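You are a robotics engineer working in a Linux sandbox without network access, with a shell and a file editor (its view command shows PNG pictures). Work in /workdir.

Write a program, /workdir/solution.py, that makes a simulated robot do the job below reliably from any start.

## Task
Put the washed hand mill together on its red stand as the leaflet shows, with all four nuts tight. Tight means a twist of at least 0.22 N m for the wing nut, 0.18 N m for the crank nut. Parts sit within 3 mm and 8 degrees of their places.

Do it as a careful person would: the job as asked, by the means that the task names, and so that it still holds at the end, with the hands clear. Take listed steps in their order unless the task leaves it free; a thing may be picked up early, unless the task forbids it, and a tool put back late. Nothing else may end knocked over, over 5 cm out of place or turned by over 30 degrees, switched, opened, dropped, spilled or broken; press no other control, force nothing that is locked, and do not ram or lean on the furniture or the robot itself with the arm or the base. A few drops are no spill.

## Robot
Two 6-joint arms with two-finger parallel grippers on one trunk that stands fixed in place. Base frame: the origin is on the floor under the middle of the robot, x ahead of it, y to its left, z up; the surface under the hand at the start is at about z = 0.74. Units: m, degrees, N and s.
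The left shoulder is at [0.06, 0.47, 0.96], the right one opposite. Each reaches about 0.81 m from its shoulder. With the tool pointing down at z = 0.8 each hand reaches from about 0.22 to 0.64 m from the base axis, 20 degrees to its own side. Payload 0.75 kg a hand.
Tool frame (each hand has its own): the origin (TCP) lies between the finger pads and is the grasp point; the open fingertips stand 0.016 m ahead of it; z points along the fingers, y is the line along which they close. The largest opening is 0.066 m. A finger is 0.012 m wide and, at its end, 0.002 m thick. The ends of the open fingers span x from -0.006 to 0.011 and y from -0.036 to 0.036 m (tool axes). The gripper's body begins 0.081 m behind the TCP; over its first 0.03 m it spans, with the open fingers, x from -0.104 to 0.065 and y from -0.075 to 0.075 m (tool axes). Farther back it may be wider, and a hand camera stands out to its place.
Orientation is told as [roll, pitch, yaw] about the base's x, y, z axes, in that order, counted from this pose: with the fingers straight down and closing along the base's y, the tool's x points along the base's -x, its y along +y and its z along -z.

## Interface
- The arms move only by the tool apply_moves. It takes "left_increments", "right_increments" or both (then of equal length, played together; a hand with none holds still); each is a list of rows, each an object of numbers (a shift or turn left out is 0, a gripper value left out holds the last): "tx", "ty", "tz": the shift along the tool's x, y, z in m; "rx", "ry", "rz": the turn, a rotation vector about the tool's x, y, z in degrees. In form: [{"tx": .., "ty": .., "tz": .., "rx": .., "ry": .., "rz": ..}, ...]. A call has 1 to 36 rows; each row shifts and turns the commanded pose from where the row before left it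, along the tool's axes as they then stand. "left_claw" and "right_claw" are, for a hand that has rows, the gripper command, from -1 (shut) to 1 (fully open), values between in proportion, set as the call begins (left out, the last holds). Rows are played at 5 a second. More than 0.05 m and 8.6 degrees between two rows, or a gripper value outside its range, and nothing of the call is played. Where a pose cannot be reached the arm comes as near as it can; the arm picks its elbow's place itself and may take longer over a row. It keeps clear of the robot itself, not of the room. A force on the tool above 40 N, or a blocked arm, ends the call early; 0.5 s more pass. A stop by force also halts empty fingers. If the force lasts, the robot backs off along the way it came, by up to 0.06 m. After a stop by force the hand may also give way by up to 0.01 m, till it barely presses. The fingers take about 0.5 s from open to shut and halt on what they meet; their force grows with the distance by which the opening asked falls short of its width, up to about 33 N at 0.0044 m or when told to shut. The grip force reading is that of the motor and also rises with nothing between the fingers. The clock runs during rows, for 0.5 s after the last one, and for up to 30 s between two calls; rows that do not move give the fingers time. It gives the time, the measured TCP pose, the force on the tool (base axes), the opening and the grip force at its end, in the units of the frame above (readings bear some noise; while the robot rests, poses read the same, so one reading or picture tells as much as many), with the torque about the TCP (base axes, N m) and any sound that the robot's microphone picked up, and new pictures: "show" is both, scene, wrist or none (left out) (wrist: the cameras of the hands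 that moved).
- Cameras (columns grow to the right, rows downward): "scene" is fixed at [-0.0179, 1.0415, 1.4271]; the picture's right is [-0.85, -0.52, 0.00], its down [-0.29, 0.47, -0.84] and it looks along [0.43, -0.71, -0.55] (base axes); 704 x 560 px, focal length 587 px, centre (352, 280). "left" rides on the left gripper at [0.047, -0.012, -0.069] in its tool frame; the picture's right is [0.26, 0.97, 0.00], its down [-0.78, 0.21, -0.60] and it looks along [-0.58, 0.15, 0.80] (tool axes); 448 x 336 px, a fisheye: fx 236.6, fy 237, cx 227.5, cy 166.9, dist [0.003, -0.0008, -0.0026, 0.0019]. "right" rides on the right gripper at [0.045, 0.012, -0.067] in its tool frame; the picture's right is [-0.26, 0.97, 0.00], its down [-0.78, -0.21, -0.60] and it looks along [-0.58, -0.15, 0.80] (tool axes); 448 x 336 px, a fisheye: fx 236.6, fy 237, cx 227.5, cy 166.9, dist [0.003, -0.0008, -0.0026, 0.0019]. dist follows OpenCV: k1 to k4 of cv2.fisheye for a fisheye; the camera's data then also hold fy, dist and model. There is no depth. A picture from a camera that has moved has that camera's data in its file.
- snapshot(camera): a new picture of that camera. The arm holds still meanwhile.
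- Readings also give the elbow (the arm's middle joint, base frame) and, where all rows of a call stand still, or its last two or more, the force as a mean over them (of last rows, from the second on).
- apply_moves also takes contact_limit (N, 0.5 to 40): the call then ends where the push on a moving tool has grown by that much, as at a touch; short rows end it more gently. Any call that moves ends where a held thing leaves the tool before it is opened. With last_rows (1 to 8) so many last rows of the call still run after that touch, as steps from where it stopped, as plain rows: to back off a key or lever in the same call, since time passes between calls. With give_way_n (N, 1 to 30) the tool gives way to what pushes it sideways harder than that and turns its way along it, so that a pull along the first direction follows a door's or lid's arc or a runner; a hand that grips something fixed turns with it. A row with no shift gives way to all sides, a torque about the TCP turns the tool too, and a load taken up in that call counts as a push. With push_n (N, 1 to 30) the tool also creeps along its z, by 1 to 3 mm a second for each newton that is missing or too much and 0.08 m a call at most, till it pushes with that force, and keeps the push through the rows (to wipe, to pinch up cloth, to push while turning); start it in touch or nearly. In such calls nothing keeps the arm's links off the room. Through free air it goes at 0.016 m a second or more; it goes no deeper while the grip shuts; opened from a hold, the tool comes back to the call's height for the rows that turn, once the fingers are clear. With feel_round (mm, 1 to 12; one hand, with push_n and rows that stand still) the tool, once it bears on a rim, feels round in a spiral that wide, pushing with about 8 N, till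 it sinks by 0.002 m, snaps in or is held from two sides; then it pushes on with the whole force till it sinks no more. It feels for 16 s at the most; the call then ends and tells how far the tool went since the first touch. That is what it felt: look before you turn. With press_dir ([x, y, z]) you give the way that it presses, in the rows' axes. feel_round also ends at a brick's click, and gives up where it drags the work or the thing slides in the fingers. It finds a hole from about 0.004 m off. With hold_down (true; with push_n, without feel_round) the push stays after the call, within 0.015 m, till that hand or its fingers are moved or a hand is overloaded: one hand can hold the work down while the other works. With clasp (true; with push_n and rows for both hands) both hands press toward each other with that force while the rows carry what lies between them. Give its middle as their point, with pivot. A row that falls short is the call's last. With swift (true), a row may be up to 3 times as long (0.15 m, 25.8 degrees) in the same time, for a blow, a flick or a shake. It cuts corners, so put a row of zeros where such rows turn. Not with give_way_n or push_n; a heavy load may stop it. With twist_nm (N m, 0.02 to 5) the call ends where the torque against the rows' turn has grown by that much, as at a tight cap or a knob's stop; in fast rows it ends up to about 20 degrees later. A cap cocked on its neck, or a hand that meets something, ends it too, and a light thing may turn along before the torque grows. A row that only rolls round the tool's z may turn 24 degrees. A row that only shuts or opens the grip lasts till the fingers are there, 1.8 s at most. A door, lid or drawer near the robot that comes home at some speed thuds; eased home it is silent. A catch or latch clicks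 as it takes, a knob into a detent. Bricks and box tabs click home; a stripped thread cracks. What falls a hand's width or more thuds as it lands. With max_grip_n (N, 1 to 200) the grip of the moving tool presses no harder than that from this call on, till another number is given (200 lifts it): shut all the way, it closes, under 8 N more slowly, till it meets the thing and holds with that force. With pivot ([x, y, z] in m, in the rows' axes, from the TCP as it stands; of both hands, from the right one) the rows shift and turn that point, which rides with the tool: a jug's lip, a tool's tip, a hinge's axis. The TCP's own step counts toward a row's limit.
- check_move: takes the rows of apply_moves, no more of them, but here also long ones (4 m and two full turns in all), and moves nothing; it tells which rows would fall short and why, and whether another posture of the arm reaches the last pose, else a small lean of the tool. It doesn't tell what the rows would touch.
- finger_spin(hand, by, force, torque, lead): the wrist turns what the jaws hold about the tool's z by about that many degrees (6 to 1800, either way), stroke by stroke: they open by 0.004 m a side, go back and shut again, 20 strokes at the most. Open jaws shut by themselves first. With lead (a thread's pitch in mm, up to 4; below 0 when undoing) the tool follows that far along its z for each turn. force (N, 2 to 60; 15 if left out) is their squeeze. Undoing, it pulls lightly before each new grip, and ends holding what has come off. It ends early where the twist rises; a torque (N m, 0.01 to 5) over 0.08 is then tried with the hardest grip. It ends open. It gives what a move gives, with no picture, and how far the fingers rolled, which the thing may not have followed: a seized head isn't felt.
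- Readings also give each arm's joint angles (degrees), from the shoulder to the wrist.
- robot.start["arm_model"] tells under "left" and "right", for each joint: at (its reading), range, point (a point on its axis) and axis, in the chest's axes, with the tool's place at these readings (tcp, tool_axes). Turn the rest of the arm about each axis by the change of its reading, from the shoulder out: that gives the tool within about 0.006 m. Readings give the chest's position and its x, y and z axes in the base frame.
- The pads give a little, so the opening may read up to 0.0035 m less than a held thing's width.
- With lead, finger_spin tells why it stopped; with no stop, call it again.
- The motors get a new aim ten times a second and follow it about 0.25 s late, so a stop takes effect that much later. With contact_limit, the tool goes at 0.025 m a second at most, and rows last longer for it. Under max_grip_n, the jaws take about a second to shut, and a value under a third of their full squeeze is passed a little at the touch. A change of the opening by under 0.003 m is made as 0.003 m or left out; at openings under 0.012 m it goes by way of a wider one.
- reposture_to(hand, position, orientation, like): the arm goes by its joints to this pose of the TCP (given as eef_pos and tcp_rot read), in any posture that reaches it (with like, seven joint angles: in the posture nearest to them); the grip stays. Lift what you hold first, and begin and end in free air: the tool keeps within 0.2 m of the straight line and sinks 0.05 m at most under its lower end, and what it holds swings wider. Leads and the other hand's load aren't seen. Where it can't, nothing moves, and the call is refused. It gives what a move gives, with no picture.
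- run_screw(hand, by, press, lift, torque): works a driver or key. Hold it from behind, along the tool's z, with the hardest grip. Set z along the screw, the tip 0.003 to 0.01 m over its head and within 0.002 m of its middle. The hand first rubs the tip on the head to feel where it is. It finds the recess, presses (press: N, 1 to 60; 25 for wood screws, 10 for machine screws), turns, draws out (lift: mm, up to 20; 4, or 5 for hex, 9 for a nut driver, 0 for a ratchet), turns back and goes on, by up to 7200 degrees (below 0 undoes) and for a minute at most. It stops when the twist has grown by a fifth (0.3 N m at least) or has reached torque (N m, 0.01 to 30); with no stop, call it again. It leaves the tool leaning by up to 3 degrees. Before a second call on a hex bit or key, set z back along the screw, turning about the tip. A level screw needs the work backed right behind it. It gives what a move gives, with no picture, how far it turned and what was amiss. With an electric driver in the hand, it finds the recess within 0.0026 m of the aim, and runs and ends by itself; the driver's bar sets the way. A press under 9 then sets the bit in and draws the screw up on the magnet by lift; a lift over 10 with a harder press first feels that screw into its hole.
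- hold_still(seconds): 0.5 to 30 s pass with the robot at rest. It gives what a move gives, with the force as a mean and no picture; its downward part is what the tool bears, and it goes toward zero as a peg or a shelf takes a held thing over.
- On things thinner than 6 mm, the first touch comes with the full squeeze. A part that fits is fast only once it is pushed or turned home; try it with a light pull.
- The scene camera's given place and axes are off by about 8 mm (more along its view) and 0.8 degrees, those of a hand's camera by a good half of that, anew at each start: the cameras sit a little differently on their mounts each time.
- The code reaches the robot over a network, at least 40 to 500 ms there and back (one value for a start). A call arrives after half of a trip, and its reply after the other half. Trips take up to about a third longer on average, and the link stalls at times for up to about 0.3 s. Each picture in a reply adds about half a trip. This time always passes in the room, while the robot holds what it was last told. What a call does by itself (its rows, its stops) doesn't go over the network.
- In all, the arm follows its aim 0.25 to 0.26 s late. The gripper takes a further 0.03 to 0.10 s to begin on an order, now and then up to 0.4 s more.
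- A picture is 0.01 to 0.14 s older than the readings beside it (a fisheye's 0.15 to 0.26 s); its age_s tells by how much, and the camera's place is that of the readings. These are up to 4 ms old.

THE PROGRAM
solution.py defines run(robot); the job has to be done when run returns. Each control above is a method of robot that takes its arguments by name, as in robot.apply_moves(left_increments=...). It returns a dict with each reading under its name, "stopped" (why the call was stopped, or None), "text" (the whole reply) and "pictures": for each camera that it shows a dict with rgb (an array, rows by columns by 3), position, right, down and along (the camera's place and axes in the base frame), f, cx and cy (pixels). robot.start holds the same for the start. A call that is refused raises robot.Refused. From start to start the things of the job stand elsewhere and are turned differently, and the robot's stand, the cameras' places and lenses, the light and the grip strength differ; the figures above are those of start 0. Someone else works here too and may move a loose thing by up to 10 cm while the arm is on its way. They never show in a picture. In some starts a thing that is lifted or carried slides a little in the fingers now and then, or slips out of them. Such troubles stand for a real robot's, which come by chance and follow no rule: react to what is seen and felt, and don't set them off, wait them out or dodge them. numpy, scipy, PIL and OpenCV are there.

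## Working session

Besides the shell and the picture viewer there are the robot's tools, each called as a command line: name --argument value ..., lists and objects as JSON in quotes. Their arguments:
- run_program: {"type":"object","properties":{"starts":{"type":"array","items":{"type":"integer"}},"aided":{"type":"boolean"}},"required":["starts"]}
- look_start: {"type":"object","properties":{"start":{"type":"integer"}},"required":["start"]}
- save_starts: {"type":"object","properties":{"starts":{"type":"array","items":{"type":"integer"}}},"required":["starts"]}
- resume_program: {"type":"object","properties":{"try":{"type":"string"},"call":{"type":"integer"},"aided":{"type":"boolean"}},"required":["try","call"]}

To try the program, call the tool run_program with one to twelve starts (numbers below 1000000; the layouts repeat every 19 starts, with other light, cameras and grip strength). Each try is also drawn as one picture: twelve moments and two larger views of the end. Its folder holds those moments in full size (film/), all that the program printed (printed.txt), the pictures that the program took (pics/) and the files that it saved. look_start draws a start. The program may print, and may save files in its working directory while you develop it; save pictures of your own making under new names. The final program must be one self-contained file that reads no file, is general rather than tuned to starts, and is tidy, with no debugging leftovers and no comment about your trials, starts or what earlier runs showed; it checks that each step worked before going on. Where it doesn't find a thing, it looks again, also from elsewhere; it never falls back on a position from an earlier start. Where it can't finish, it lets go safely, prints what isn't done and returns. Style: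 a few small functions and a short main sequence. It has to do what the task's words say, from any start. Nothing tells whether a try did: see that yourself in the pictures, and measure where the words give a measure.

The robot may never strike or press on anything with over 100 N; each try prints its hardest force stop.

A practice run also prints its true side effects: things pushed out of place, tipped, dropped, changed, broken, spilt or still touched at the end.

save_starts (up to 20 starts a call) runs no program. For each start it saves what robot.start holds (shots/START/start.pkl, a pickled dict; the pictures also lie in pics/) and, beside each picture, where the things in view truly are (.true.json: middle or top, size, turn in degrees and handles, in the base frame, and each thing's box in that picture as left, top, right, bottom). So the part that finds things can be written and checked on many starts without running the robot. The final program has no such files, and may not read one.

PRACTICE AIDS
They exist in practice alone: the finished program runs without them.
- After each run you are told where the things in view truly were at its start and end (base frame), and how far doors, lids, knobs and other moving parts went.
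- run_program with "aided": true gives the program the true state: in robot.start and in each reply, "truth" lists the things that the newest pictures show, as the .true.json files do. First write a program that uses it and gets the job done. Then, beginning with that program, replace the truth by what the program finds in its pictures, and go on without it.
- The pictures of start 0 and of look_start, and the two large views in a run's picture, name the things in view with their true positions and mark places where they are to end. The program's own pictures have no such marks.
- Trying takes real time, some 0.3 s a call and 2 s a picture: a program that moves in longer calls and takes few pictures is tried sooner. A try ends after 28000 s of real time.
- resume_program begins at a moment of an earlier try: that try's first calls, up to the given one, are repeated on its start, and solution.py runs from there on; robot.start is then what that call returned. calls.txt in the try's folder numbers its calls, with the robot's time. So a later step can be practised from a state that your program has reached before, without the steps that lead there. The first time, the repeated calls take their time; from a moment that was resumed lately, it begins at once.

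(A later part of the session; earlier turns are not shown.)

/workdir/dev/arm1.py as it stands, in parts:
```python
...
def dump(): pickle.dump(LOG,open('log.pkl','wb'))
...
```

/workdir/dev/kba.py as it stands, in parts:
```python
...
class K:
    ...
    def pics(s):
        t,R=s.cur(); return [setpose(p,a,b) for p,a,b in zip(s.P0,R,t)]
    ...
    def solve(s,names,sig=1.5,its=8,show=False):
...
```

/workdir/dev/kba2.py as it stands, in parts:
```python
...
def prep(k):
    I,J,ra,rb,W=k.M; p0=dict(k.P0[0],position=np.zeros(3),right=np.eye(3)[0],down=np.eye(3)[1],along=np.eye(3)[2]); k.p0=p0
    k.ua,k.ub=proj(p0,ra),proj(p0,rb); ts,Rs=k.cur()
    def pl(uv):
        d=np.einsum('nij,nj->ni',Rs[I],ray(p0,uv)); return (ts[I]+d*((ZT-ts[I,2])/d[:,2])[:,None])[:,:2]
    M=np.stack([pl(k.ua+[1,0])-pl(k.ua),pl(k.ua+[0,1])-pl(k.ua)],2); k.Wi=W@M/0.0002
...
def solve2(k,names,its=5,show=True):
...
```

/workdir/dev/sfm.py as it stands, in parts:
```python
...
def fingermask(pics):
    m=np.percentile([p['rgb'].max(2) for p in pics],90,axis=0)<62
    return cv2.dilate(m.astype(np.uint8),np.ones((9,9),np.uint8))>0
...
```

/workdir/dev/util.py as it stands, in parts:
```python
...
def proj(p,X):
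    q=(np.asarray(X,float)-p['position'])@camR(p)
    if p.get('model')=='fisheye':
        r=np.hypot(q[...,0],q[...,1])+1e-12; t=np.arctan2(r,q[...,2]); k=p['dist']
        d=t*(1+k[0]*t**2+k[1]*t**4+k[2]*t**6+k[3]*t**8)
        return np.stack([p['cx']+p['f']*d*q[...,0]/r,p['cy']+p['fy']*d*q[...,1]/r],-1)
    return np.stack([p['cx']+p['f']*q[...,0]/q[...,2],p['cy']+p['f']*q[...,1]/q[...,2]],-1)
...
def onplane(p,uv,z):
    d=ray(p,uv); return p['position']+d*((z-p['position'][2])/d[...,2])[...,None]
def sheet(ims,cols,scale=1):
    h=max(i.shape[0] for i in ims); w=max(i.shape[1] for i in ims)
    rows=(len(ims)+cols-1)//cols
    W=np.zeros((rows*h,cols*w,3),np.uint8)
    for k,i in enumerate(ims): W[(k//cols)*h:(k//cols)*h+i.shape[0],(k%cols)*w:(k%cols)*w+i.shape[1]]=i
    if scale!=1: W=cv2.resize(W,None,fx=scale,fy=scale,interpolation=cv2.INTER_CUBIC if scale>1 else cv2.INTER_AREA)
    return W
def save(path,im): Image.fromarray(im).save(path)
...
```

```bash
cd /workdir
cat > dev/geo.py <<'E'
import numpy as np, cv2
from scipy.spatial.transform import Rotation as Rot
from util import proj,ray,camR,onplane
def frame(p=(0,0,0),R=np.eye(3)):
    T=np.eye(4); T[:3,:3]=R; T[:3,3]=p; return T
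def rv(v): return Rot.from_rotvec(v).as_matrix()
def turn(deg,axis=2): return frame(R=rv(np.eye(3)[axis]*np.radians(deg)))
def tr(T,X): return np.asarray(X)@T[:3,:3].T+T[:3,3]
def lathe(profile,n=24,at=(0,0),arc=None):
    """rings (radius, z[, 6]) in mm from the bottom outward, up and inward; a hexagon's radius is to its flats"""
    a=np.radians(np.linspace(*arc,n) if arc else np.arange(n)*360/n); rings=[]
    for r,z,*hexa in profile:
        rr=max(r,0.01)/(np.cos(a%(np.pi/3)-np.pi/6) if hexa else 1)
        rings.append(np.c_[at[0]+rr*np.cos(a),at[1]+rr*np.sin(a),np.full(n,z)])
    m=len(rings); k=np.arange(m*n).reshape(m,n); u=np.roll(k,-1,0)
    Q=np.stack([k,np.roll(k,-1,1),np.roll(u,-1,1),u],-1)
    Q=np.vstack([Q[:,:-1].reshape(-1,4),k[:,0],k[::-1,-1]]) if arc else Q.reshape(-1,4)
    return np.vstack(rings)/1000,Q
def slab(outline,lo,hi,T=np.eye(4)):
    """a convex outline (x, z) in mm, anticlockwise and with an even count, from y = lo to hi"""
    o=np.array(outline,float); n=len(o); V=np.vstack([np.c_[o[:,0],np.full(n,y),o[:,1]] for y in(lo,hi)]); i=np.arange(n); j=np.roll(i,-1)
    fan=np.array([[0,c,c+1,c+2] for c in range(1,n-2,2)])
    return tr(T,V/1000),np.vstack([np.c_[i,i+n,j+n,j],fan,fan[:,::-1]+n])
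def box(x0,x1,half,z0,z1,T=np.eye(4)): return slab([(x0,z0),(x1,z0),(x1,z1),(x0,z1)],-half,half,T)
class Shape:
    def __init__(s,*solids,step=0.002):
        off=np.cumsum([0]+[len(v) for v,_ in solids]); s.V=V=np.vstack([v for v,_ in solids]); Q=np.vstack([q+o for (_,q),o in zip(solids,off)])
        N=np.cross(V[Q[:,2]]-V[Q[:,0]],V[Q[:,3]]-V[Q[:,1]]); N/=np.linalg.norm(N,axis=1,keepdims=True)+1e-30
        s.tri=np.vstack([Q[:,:3],Q[:,[0,2,3]]])
        E=np.sort(np.c_[Q.ravel(),np.roll(Q,-1,1).ravel()],1); o=np.lexsort(E.T); E=E[o[::2]]; n1,n2=N[o[::2]//4],N[o[1::2]//4]
        bend=(n1*n2).sum(1); length=np.linalg.norm(V[E[:,1]]-V[E[:,0]],axis=1)
        cnt=np.where((bend<0.9999)&(length>2e-4),np.maximum(1,np.round(length/step)),0).astype(int); i=np.repeat(np.arange(len(E)),cnt)
        s.t=((np.arange(len(i))-np.repeat(np.cumsum(cnt)-cnt,cnt)+0.5)/cnt[i])[:,None]; s.E=E[i]; s.n1,s.n2,s.sharp=n1[i],n2[i],bend[i]<0.8
        s.P=V[s.E[:,0]]*(1-s.t)+V[s.E[:,1]]*s.t; s.D=(V[s.E[:,1]]-V[s.E[:,0]])/length[i,None]; s.w=np.minimum(1,length[i]/cnt[i]/step)
    def hides(s,eye,X,slack=4e-4):
        A=s.V[s.tri]-eye; C=np.cross(np.roll(A,-1,1),np.roll(A,-2,1)); det=(C[:,0]*A[:,0]).sum(1); f=det<-1e-13
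        d=X-eye; lam=((C[f]/det[f,None,None]).transpose(1,0,2).astype(np.float32)@d.T.astype(np.float32))
        return ((lam.min(0)>0.002)&(lam.sum(0)>1+slack/np.linalg.norm(d,axis=1))).any(0)
    def seen(s,eye):
        f1,f2=((eye-s.P)*s.n1).sum(1)>0,((eye-s.P)*s.n2).sum(1)>0
        i=np.flatnonzero((f1!=f2)|(s.sharp&f1)); return i[~s.hides(eye,s.P[i])]
def grads(p):
    if 'g' not in p:
        f=cv2.GaussianBlur(p['rgb'].astype(np.float32),(0,0),0.6); p['g']=[cv2.Scharr(f,-1,*d,scale=1/32) for d in((1,0),(0,1))]
    return p['g']
def strength(p,uv,n):
    u=uv.astype(np.float32); gx,gy=[cv2.remap(g,u[...,0],u[...,1],cv2.INTER_CUBIC) for g in grads(p)]
    nx,ny=n[:,0,None,None],n[:,1,None,None]
    return np.maximum(np.linalg.norm(gx*nx+gy*ny,axis=-1)-0.7*np.linalg.norm(gx*ny-gy*nx,axis=-1),0)
def normals(p,X,D):
    uv=proj(p,X); t=proj(p,X+D*1e-4)-uv; l=np.linalg.norm(t,axis=1,keepdims=True)+1e-9; return uv,t[:,::-1]/l*[1,-1],l[:,0]
def peaks(p,uv,n,R):
    s=np.arange(-R,R+0.1,0.5); g=strength(p,uv[:,None]+s[:,None]*n[:,None],n)
    a,b,c=g[:,:-2],g[:,1:-1],g[:,2:]; pk=(b>a)&(b>=c)
    return s[1:-1]+0.25*(a-c)/np.minimum(a-2*b+c,-1e-6)*pk,np.where(pk,b*b/(b*b+36)*np.sqrt(b/20),0)
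def inview(p,uv):
    ok=(uv[:,0]>3)&(uv[:,1]>3)&(uv[:,0]<p['rgb'].shape[1]-4)&(uv[:,1]<p['rgb'].shape[0]-4)
    if 'block' in p: ok[ok]&=~p['block'][uv[ok,1].astype(int),uv[ok,0].astype(int)]
    return ok
def overlay(p,items,scale=4,size=None,center=None):
    pts=[]
    for sh,T in items:
        i=sh.seen(tr(np.linalg.inv(T),p['position'])); pts.append(proj(p,tr(T,sh.P[i])))
    u=np.vstack(pts); c=(u.min(0)+u.max(0))/2 if center is None else np.array(center)
    if size: scale=size/(np.ptp(u,axis=0).max()*1.15+6) if center is None else scale
    size=size or 400
    M=np.array([[scale,0,size/2-c[0]*scale],[0,scale,size/2-c[1]*scale]]); im=cv2.warpAffine(p['rgb'],M,(size,size),flags=cv2.INTER_CUBIC)
    for k,u in enumerate(pts):
        for x in (u-c)*scale+size/2: cv2.circle(im,(int(x[0]*16),int(x[1]*16)),14,[(0,255,255),(255,0,255),(0,255,0)][k%3],-1,cv2.LINE_AA,4)
    return im
def fitdims(build,dims,free,T,pics,pose=(0,1,5),R=6,sigs=(3,2,1.3,0.9,0.7,0.6,0.6)):
    dims=dict(dims); T=T.copy()
    for sig in sigs:
        sh=build(**dims); dP=[]
        for k in free:
            V=build(**{**dims,k:dims[k]+0.01}).V; dP.append((V[sh.E[:,0]]*(1-sh.t)+V[sh.E[:,1]]*sh.t-sh.P)*100)
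        Js=[];S=[];W=[];Ww=[]
        for p in pics:
            i=sh.seen(tr(np.linalg.inv(T),p['position'])); X=tr(T,sh.P[i]); uv,n,l=normals(p,X,sh.D[i]@T[:3,:3].T); ok=inview(p,uv); i,X,uv,n=i[ok],X[ok],uv[ok],n[ok]
            if len(i)<3: continue
            G=np.stack([((proj(p,X+e*1e-5)-uv)*n).sum(1)/1e-5 for e in np.eye(3)],1)
            Jp=np.c_[G*1e-3,np.cross(X-T[:3,3],G)*np.radians(1)][:,list(pose)]
            Js.append(np.c_[Jp,np.array([(d[i]@T[:3,:3].T*G).sum(1) for d in dP]).reshape(len(free),len(i)).T]); s,w=peaks(p,uv,n,R); S.append(s);W.append(w);Ww.append(sh.w[i])
        J,S,W,Ww=np.vstack(Js),np.vstack(S),np.vstack(W),np.concatenate(Ww); x=np.zeros(J.shape[1])
        for it in range(6):
            a=W*np.exp(-0.5*((S-(J@x)[:,None])/sig)**2); tot=a.sum(1); w=tot/(tot+0.15)*Ww; y=(a*S).sum(1)/(tot+1e-9)
            H=J.T@(J*w[:,None])+np.eye(len(x))*0.5; x=np.linalg.solve(H,J.T@(w*y))
        d=np.zeros(6); d[list(pose)]=x[:len(pose)]; T[:3,3]+=d[:3]*1e-3; T[:3,:3]=rv(np.radians(d[3:]))@T[:3,:3]
        for k,v in zip(free,x[len(pose):]): dims[k]+=v
    print('  pose',np.round(T[:3,3],4),'yaw %.1f'%np.degrees(np.arctan2(T[1,0],T[0,0])),'tilt %.1f'%np.degrees(np.arccos(min(1,T[2,2]))),'support %.2f rms %.2f'%(w.sum()/Ww.sum(),np.sqrt((w*(y-J@x)**2).sum()/w.sum())),{k:round(float(dims[k]),2) for k in free})
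    return dims,T
E
cat > dev/mkpics.py <<'E'
import sys; sys.path.insert(0,'/workdir/dev')
from kba2 import *
for d,h in (('runs/006_start10','left'),('runs/006_start0','right')):
    k=K.__new__(K); k.__dict__=pickle.load(open(f'{d}/k_{h}.pkl','rb'))
    k.x=solve2(k,['off','cam','bz','bt'],show=False); P=k.pics(); fm=fingermask(k.P0)
    for p,r in zip(P,k.L): p['tag']=r['tag']; p['block']=fm; p['truth']=r.get('truth')
    pickle.dump(P,open(f'{d}/cal.pkl','wb'))
E
python3 dev/mkpics.py
cat > dev/m1.py <<'E'
import sys,pickle; sys.path.insert(0,'/workdir/dev')
from geo import *; from util import *
PR=pickle.load(open('runs/006_start0/cal.pkl','rb')); PL=pickle.load(open('runs/006_start10/cal.pkl','rb'))
def tagged(P,t): return [p for p in P if p['tag']==t]
def coarse(sh,T,pics,rng=0.012,yaws=(0,),st=0.001):
    best=(-1,None); g=np.arange(-rng,rng+1e-6,st); D=np.stack([*np.meshgrid(g,g),np.zeros((len(g),)*2)],-1).reshape(-1,3)
    for y in yaws:
        U=frame(T[:3,3])@turn(y)@frame(R=T[:3,:3]); sc=0
        for p in pics:
            i=sh.seen(tr(np.linalg.inv(U),p['position']))[::2]; X=tr(U,sh.P[i]); uv,n,l=normals(p,X,sh.D[i]@U[:3,:3].T)
            s=strength(p,proj(p,X[:,None]+D),n); sc=sc+(s/(s+8)).mean(0)
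        if sc.max()>best[0]: best=(sc.max(),frame(D[sc.argmax()])@U)
    return best[1]
def go(name,build,dims,free,pos,pics,yaws=(0,),R0=np.eye(3),pose=(0,1,5),show=(0,2,3),rng=0.012,size=330):
    print(name); T=coarse(build(**dims),frame(pos,R0),pics[:5],rng,yaws); d,T=fitdims(build,dims,free,T,pics,pose)
    return [overlay(pics[i],[(build(**d),T)],size=size) for i in show],d,T
E
cat > tmp/f1.py <<'E'
exec(open('/workdir/dev/m1.py').read())
ims=[]
def bush(ri,rb,zf,rf,h): return Shape(lathe([(ri,0),(rb,0),(rb,zf),(rf,zf),(rf,h),(ri,h)],36))
d=dict(ri=6.5,rb=11,zf=18,rf=16,h=28); ims+=go('bush',bush,d,list(d),[0.313,-0.075,0.74],tagged(PR,'bush'),pose=(0,1),show=(0,2))[0]
def tube(ri,ro,h): return Shape(lathe([(ri,0),(ro,0),(ro,h),(ri,h)],36))
d=dict(ri=4.7,ro=9,h=26); ims+=go('spacer',tube,d,list(d),[0.38,-0.243,0.74],tagged(PR,'spacer'),pose=(0,1),show=(0,2))[0]
d=dict(ri=4.7,ro=11,h=9); ims+=go('buffer',tube,d,list(d),[0.374,0.008,0.74],tagged(PR,'buffer'),pose=(0,1),show=(0,2))[0]
def nut(ri,rb,zf,rf,h): return Shape(lathe([(ri,0),(rb,0),(rb,zf),(rf,zf),(rf,h),(ri,h)],36))
d=dict(ri=4,rb=9,zf=6,rf=15,h=16); ims+=go('nut',nut,d,list(d),[0.515,-0.095,0.74],tagged(PR,'nut'),pose=(0,1),show=(2,5),rng=0.03)[0]
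def sweeper(hx,ro,z0,z1,r0,r1,t,zb): return Shape(lathe([(hx,z0,6),(ro,z0),(ro,z1),(hx,z1,6)],36),*[b for a in(0,120,240) for b in(box(r0,r1,t,0,zb,turn(a)),)])
d=dict(hx=8.5,ro=14.5,z0=14,z1=23,r0=18,r1=49,t=2,zb=18); ims+=go('sweeper',sweeper,d,list(d),[0.415,-0.16,0.74],tagged(PR,'sweeper'),range(0,120,6),show=(0,1,2,3),rng=0.02)[0]
def auger(hx,ro,h): return Shape(lathe([(hx,0,6),(ro,0),(ro,h),(hx,h,6)],36))
d=dict(hx=8.5,ro=14.5,h=40); ims+=go('auger',auger,d,list(d),[0.398,0.078,0.74],tagged(PR,'auger')[:2]+tagged(PR,'auger')[5:],range(0,60,6),show=(0,2))[0]
def crank(hx,ro,h,t,w,L,rk,zk): return Shape(lathe([(hx,0,6),(ro,0),(ro,h),(hx,h,6)],36),box(ro-2,L+6,w,0,t),lathe([(0,t),(6,t),(rk,zk),(8,58),(0,60)],24,at=(L,0)))
d=dict(hx=5.5,ro=13,h=12,t=5,w=7,L=90,rk=11.5,zk=42); ims+=go('crank',crank,d,list(d),[0.681-0.044*0.94,-0.118+0.044*0.34,0.74],tagged(PR,'crank'),range(-30,-10,2),show=(1,3))[0]
save('tmp/a.png',sheet(ims,4))
E
time python3 tmp/f1.py
```

```text
['off', 'cam', 'bz', 'bt'] med 1.063 cost 22909
['off', 'cam', 'bz', 'bt'] med 0.966 cost 13990
bush
  pose [ 0.3138 -0.0723  0.74  ] yaw 0.0 tilt 0.0 support 0.82 rms 0.39 {'ri': 7.45, 'rb': 11.68, 'zf': 17.98, 'rf': 17.05, 'h': 27.5}
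spacer
  pose [ 0.3818 -0.2401  0.74  ] yaw 0.0 tilt 0.0 support 0.83 rms 0.33 {'ri': 5.15, 'ro': 8.84, 'h': 25.8}
buffer
  pose [0.3739 0.0112 0.74  ] yaw 0.0 tilt 0.0 support 0.83 rms 0.35 {'ri': 4.93, 'ro': 10.94, 'h': 8.61}
nut
  pose [ 0.5056 -0.098   0.74  ] yaw 0.0 tilt 0.0 support 0.79 rms 0.49 {'ri': 4.1, 'rb': 10.64, 'zf': 6.42, 'rf': 15.51, 'h': 17.59}
sweeper
  pose [ 0.4148 -0.1455  0.74  ] yaw 39.1 tilt 0.0 support 0.72 rms 0.43 {'hx': 8.98, 'ro': 15.79, 'z0': 11.17, 'z1': 22.7, 'r0': 20.28, 'r1': 48.86, 't': 1.74, 'zb': 15.73}
auger
  pose [0.3979 0.081  0.74  ] yaw -6.7 tilt 0.0 support 0.63 rms 0.56 {'hx': 8.49, 'ro': 15.29, 'h': 38.8}
crank
  pose [ 0.6397 -0.0986  0.74  ] yaw -19.7 tilt 0.0 support 0.71 rms 0.43 {'hx': 5.8, 'ro': 12.84, 'h': 13.31, 't': 5.48, 'w': 6.72, 'L': 89.15, 'rk': 12.78, 'zk': 38.66}
real	0m9.463s
user	0m8.853s
sys	0m0.988s
```

View /workdir/tmp/a.png

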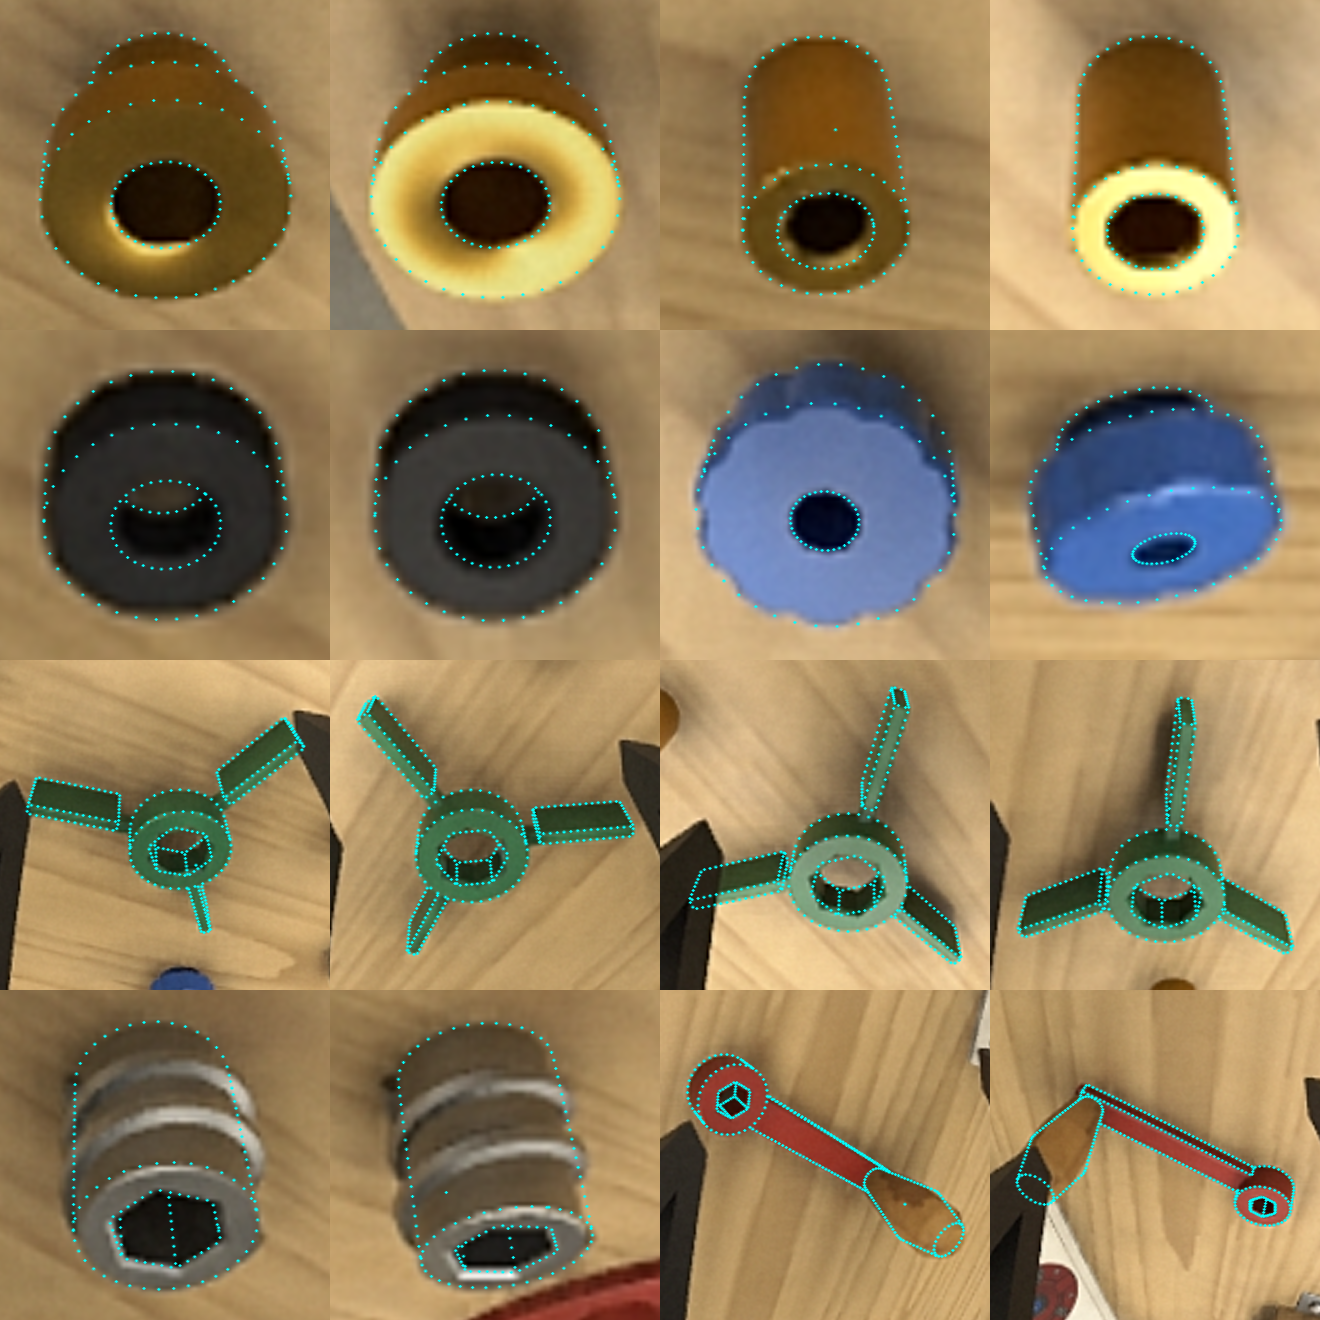

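```bash
cd /workdir; cat > tmp/f2.py <<'E'
exec(open('/workdir/dev/m1.py').read())
ims=[]
def rot(s,a): return tr(turn(a),s[0]),s[1]
def stand(rb,zb,rd,zd,rf,zf,rh,R,rp,zp,rs,zs,Rb,ab):
    c=lambda r,a:(r*np.cos(np.radians(a)),r*np.sin(np.radians(a)))
    return Shape(lathe([(rh,zb),(rh+1,0),(rb,0),(rb,zb),(rd,zb),(rd,zd),(rf,zd),(rf,zf),(rh,zf)],72),
      *[lathe([(0,zb),(rp,zb),(rp,zp),(rs,zp),(rs,zs),(0,zs)],18,c(R,a)) for a in(0,120,240)],
      *[lathe([(0,zb),(6,zb),(6,zb+3),(0,zb+3)],12,c(Rb,ab+a)) for a in(0,90,180,270)],step=0.003)
d=dict(rb=100,zb=8,rd=60,zd=36,rf=51,zf=39,rh=12.3,R=82,rp=10,zp=55,rs=4,zs=105,Rb=85,ab=20)
P=tagged(PL,'stand')
p=P[0]
for z in (0.775,0.78): print(onplane(p,np.array([[248,160],[185,157],[311,157]])/1.1,z))
print(onplane(p,np.array([[178,76],[279,51],[330,160],[186,191],[235,28]])/1.1,0.75))
T=frame([0.47,0.25,0.74]); T=coarse(stand(**d),T,P[:6],0.03,range(-12,13,3),0.002)
d,T=fitdims(stand,d,list(d),T,P,R=10,sigs=(6,5,4,3,2,1.3,0.9,0.7,0.6,0.6))
ims+=[overlay(P[i],[(stand(**d),T)],size=660) for i in (0,2,5,7)]
save('tmp/a.png',sheet(ims,2))
E
time python3 tmp/f2.py
```

```text
[[0.45941628 0.26489348 0.775     ]
 [0.44377437 0.21184655 0.775     ]
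 [0.46820506 0.32012863 0.775     ]]
[[0.45635566 0.26542451 0.78      ]
 [0.4411193  0.21375294 0.78      ]
 [0.46491656 0.31922755 0.78      ]]
[[0.37835608 0.2218627  0.75      ]
 [0.37669149 0.30861824 0.75      ]
 [0.49233528 0.34439794 0.75      ]
 [0.49787898 0.18856344 0.75      ]
 [0.35074138 0.27777765 0.75      ]]
  pose [0.4514 0.2664 0.74  ] yaw 0.6 tilt 0.0 support 0.68 rms 0.44 {'rb': 102.13, 'zb': 5.32, 'rd': 63.98, 'zd': 44.0, 'rf': 51.51, 'zf': 49.9, 'rh': 13.02, 'R': 82.08, 'rp': 11.48, 'zp': 59.8, 'rs': 3.64, 'zs': 113.75, 'Rb': 96.23, 'ab': 22.26}
real	0m10.669s
user	0m19.184s
sys	0m0.551s
```

View /workdir/tmp/a.png

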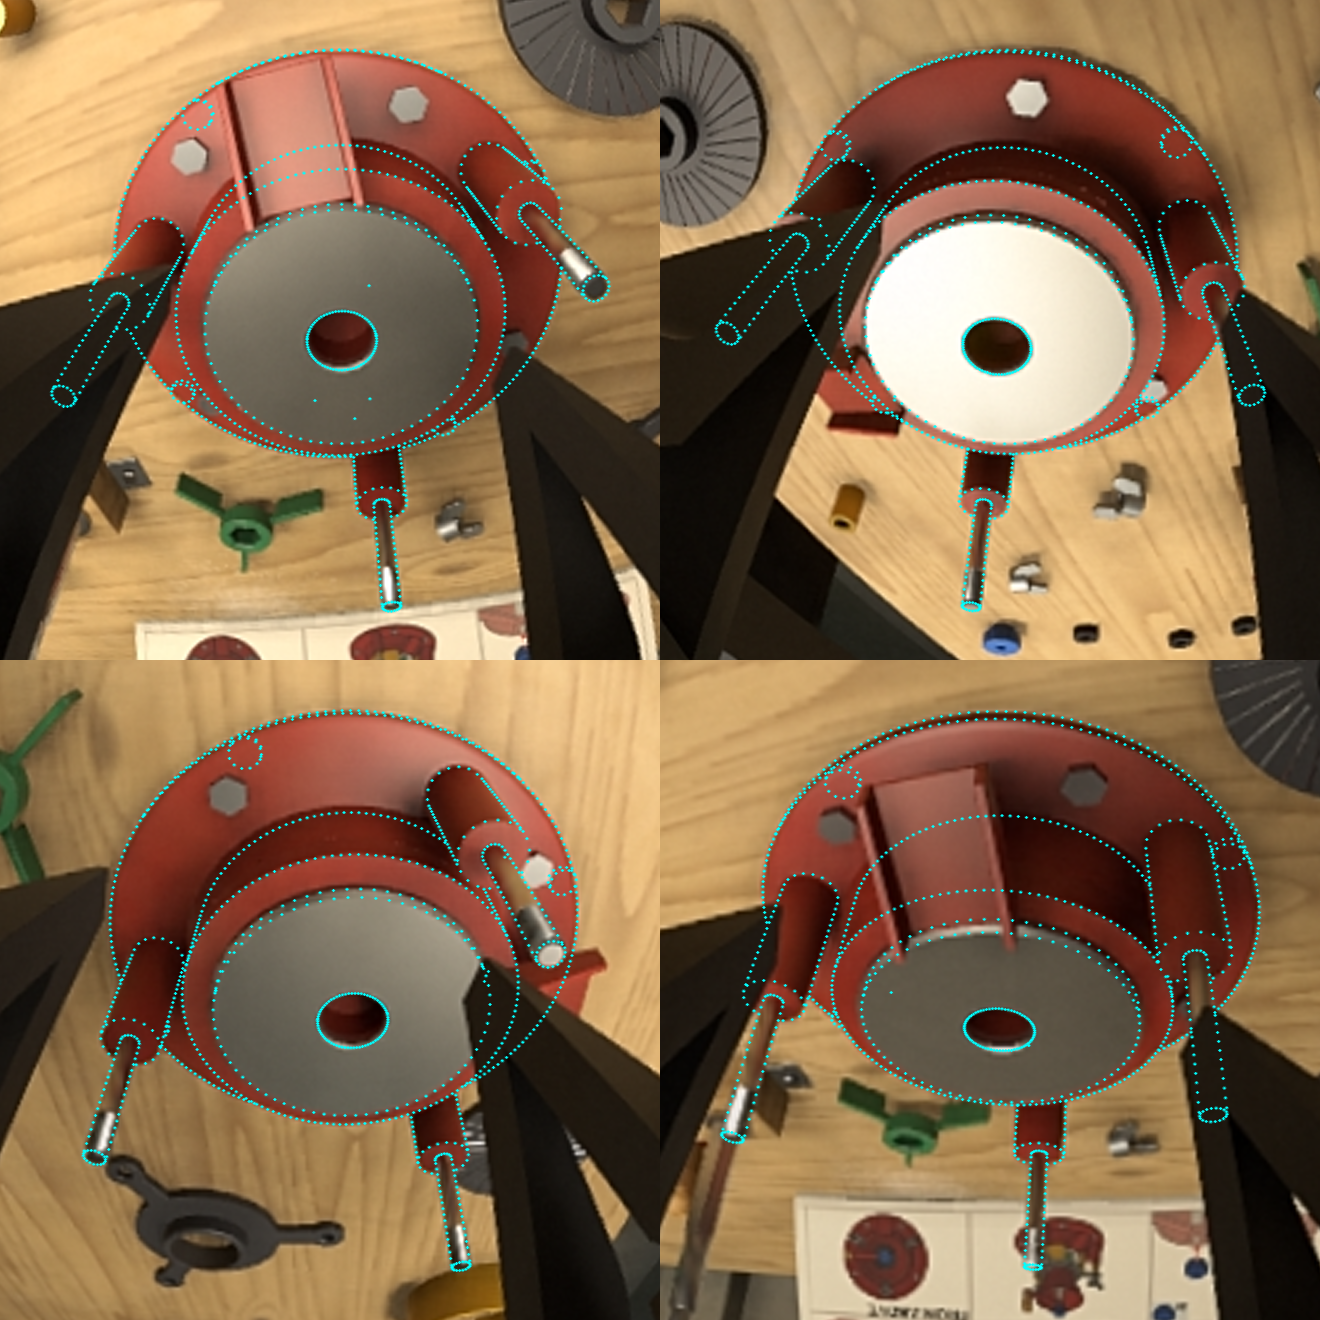

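```bash
cd /workdir; ls -la . dev dev/tmp tmp 2>/dev/null; ls runs
```

```text
.:
total 40
drwxr-xr-x  8 agent agent 4096 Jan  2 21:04 .
drwxr-xr-x 22 root  root  4096 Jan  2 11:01 ..
drwxr-xr-x  3 agent agent 4096 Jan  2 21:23 dev
drwxr-xr-x  2 agent agent 4096 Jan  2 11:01 pics
drwxr-xr-x 12 agent agent 4096 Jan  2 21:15 runs
drwxr-xr-x 21 agent agent 4096 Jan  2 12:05 shots
-rw-r--r--  1 agent agent 1050 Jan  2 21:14 solution.py
drwxr-xr-x  3 agent agent 4096 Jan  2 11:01 start0
drwxr-xr-x  2 agent agent 4096 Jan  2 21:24 tmp

dev:
total 72
drwxr-xr-x 3 agent agent 4096 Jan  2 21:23 .
drwxr-xr-x 8 agent agent 4096 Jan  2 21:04 ..
drwxr-xr-x 2 agent agent 4096 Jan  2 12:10 __pycache__
-rw-r--r-- 1 agent agent 3198 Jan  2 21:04 arm1.py
-rw-r--r-- 1 agent agent 1841 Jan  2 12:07 base0.py
-rw-r--r-- 1 agent agent 3759 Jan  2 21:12 fitkin.py
-rw-r--r-- 1 agent agent 6445 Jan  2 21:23 geo.py
-rw-r--r-- 1 agent agent 5995 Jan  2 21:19 kba.py
-rw-r--r-- 1 agent agent 2409 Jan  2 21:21 kba2.py
-rw-r--r-- 1 agent agent 1122 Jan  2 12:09 kin0.py
-rw-r--r-- 1 agent agent 1104 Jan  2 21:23 m1.py
-rw-r--r-- 1 agent agent  425 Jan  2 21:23 mkpics.py
-rw-r--r-- 1 agent agent 1084 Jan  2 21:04 mock.py
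-rw-r--r-- 1 agent agent 5839 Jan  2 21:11 sfm.py
-rw-r--r-- 1 agent agent 2572 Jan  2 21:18 util.py

tmp:
total 16172
drwxr-xr-x 2 agent agent    4096 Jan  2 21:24 .
drwxr-xr-x 8 agent agent    4096 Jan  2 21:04 ..
-rw-r--r-- 1 agent agent 1706883 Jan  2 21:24 a.png
-rw-r--r-- 1 agent agent    1769 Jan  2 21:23 f1.py
-rw-r--r-- 1 agent agent    1057 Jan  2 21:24 f2.py
-rw-r--r-- 1 agent agent 1014223 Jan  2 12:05 leaf.png
-rw-r--r-- 1 agent agent 2169625 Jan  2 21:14 log.pkl
-rw-r--r-- 1 agent agent    1673 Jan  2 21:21 o1
-rw-r--r-- 1 agent agent 2469267 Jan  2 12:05 sc0.png
-rw-r--r-- 1 agent agent 2517102 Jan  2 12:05 sc1.png
-rw-r--r-- 1 agent agent 2332050 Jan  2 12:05 sc2.png
-rw-r--r-- 1 agent agent 2467781 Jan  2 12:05 sc3.png
-rw-r--r-- 1 agent agent 1848582 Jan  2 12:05 sc4.png
002_start1
003_start0
004_start10
005_start10
006_start0
006_start10
007_start1
007_start10
007_start2
007_start5
```

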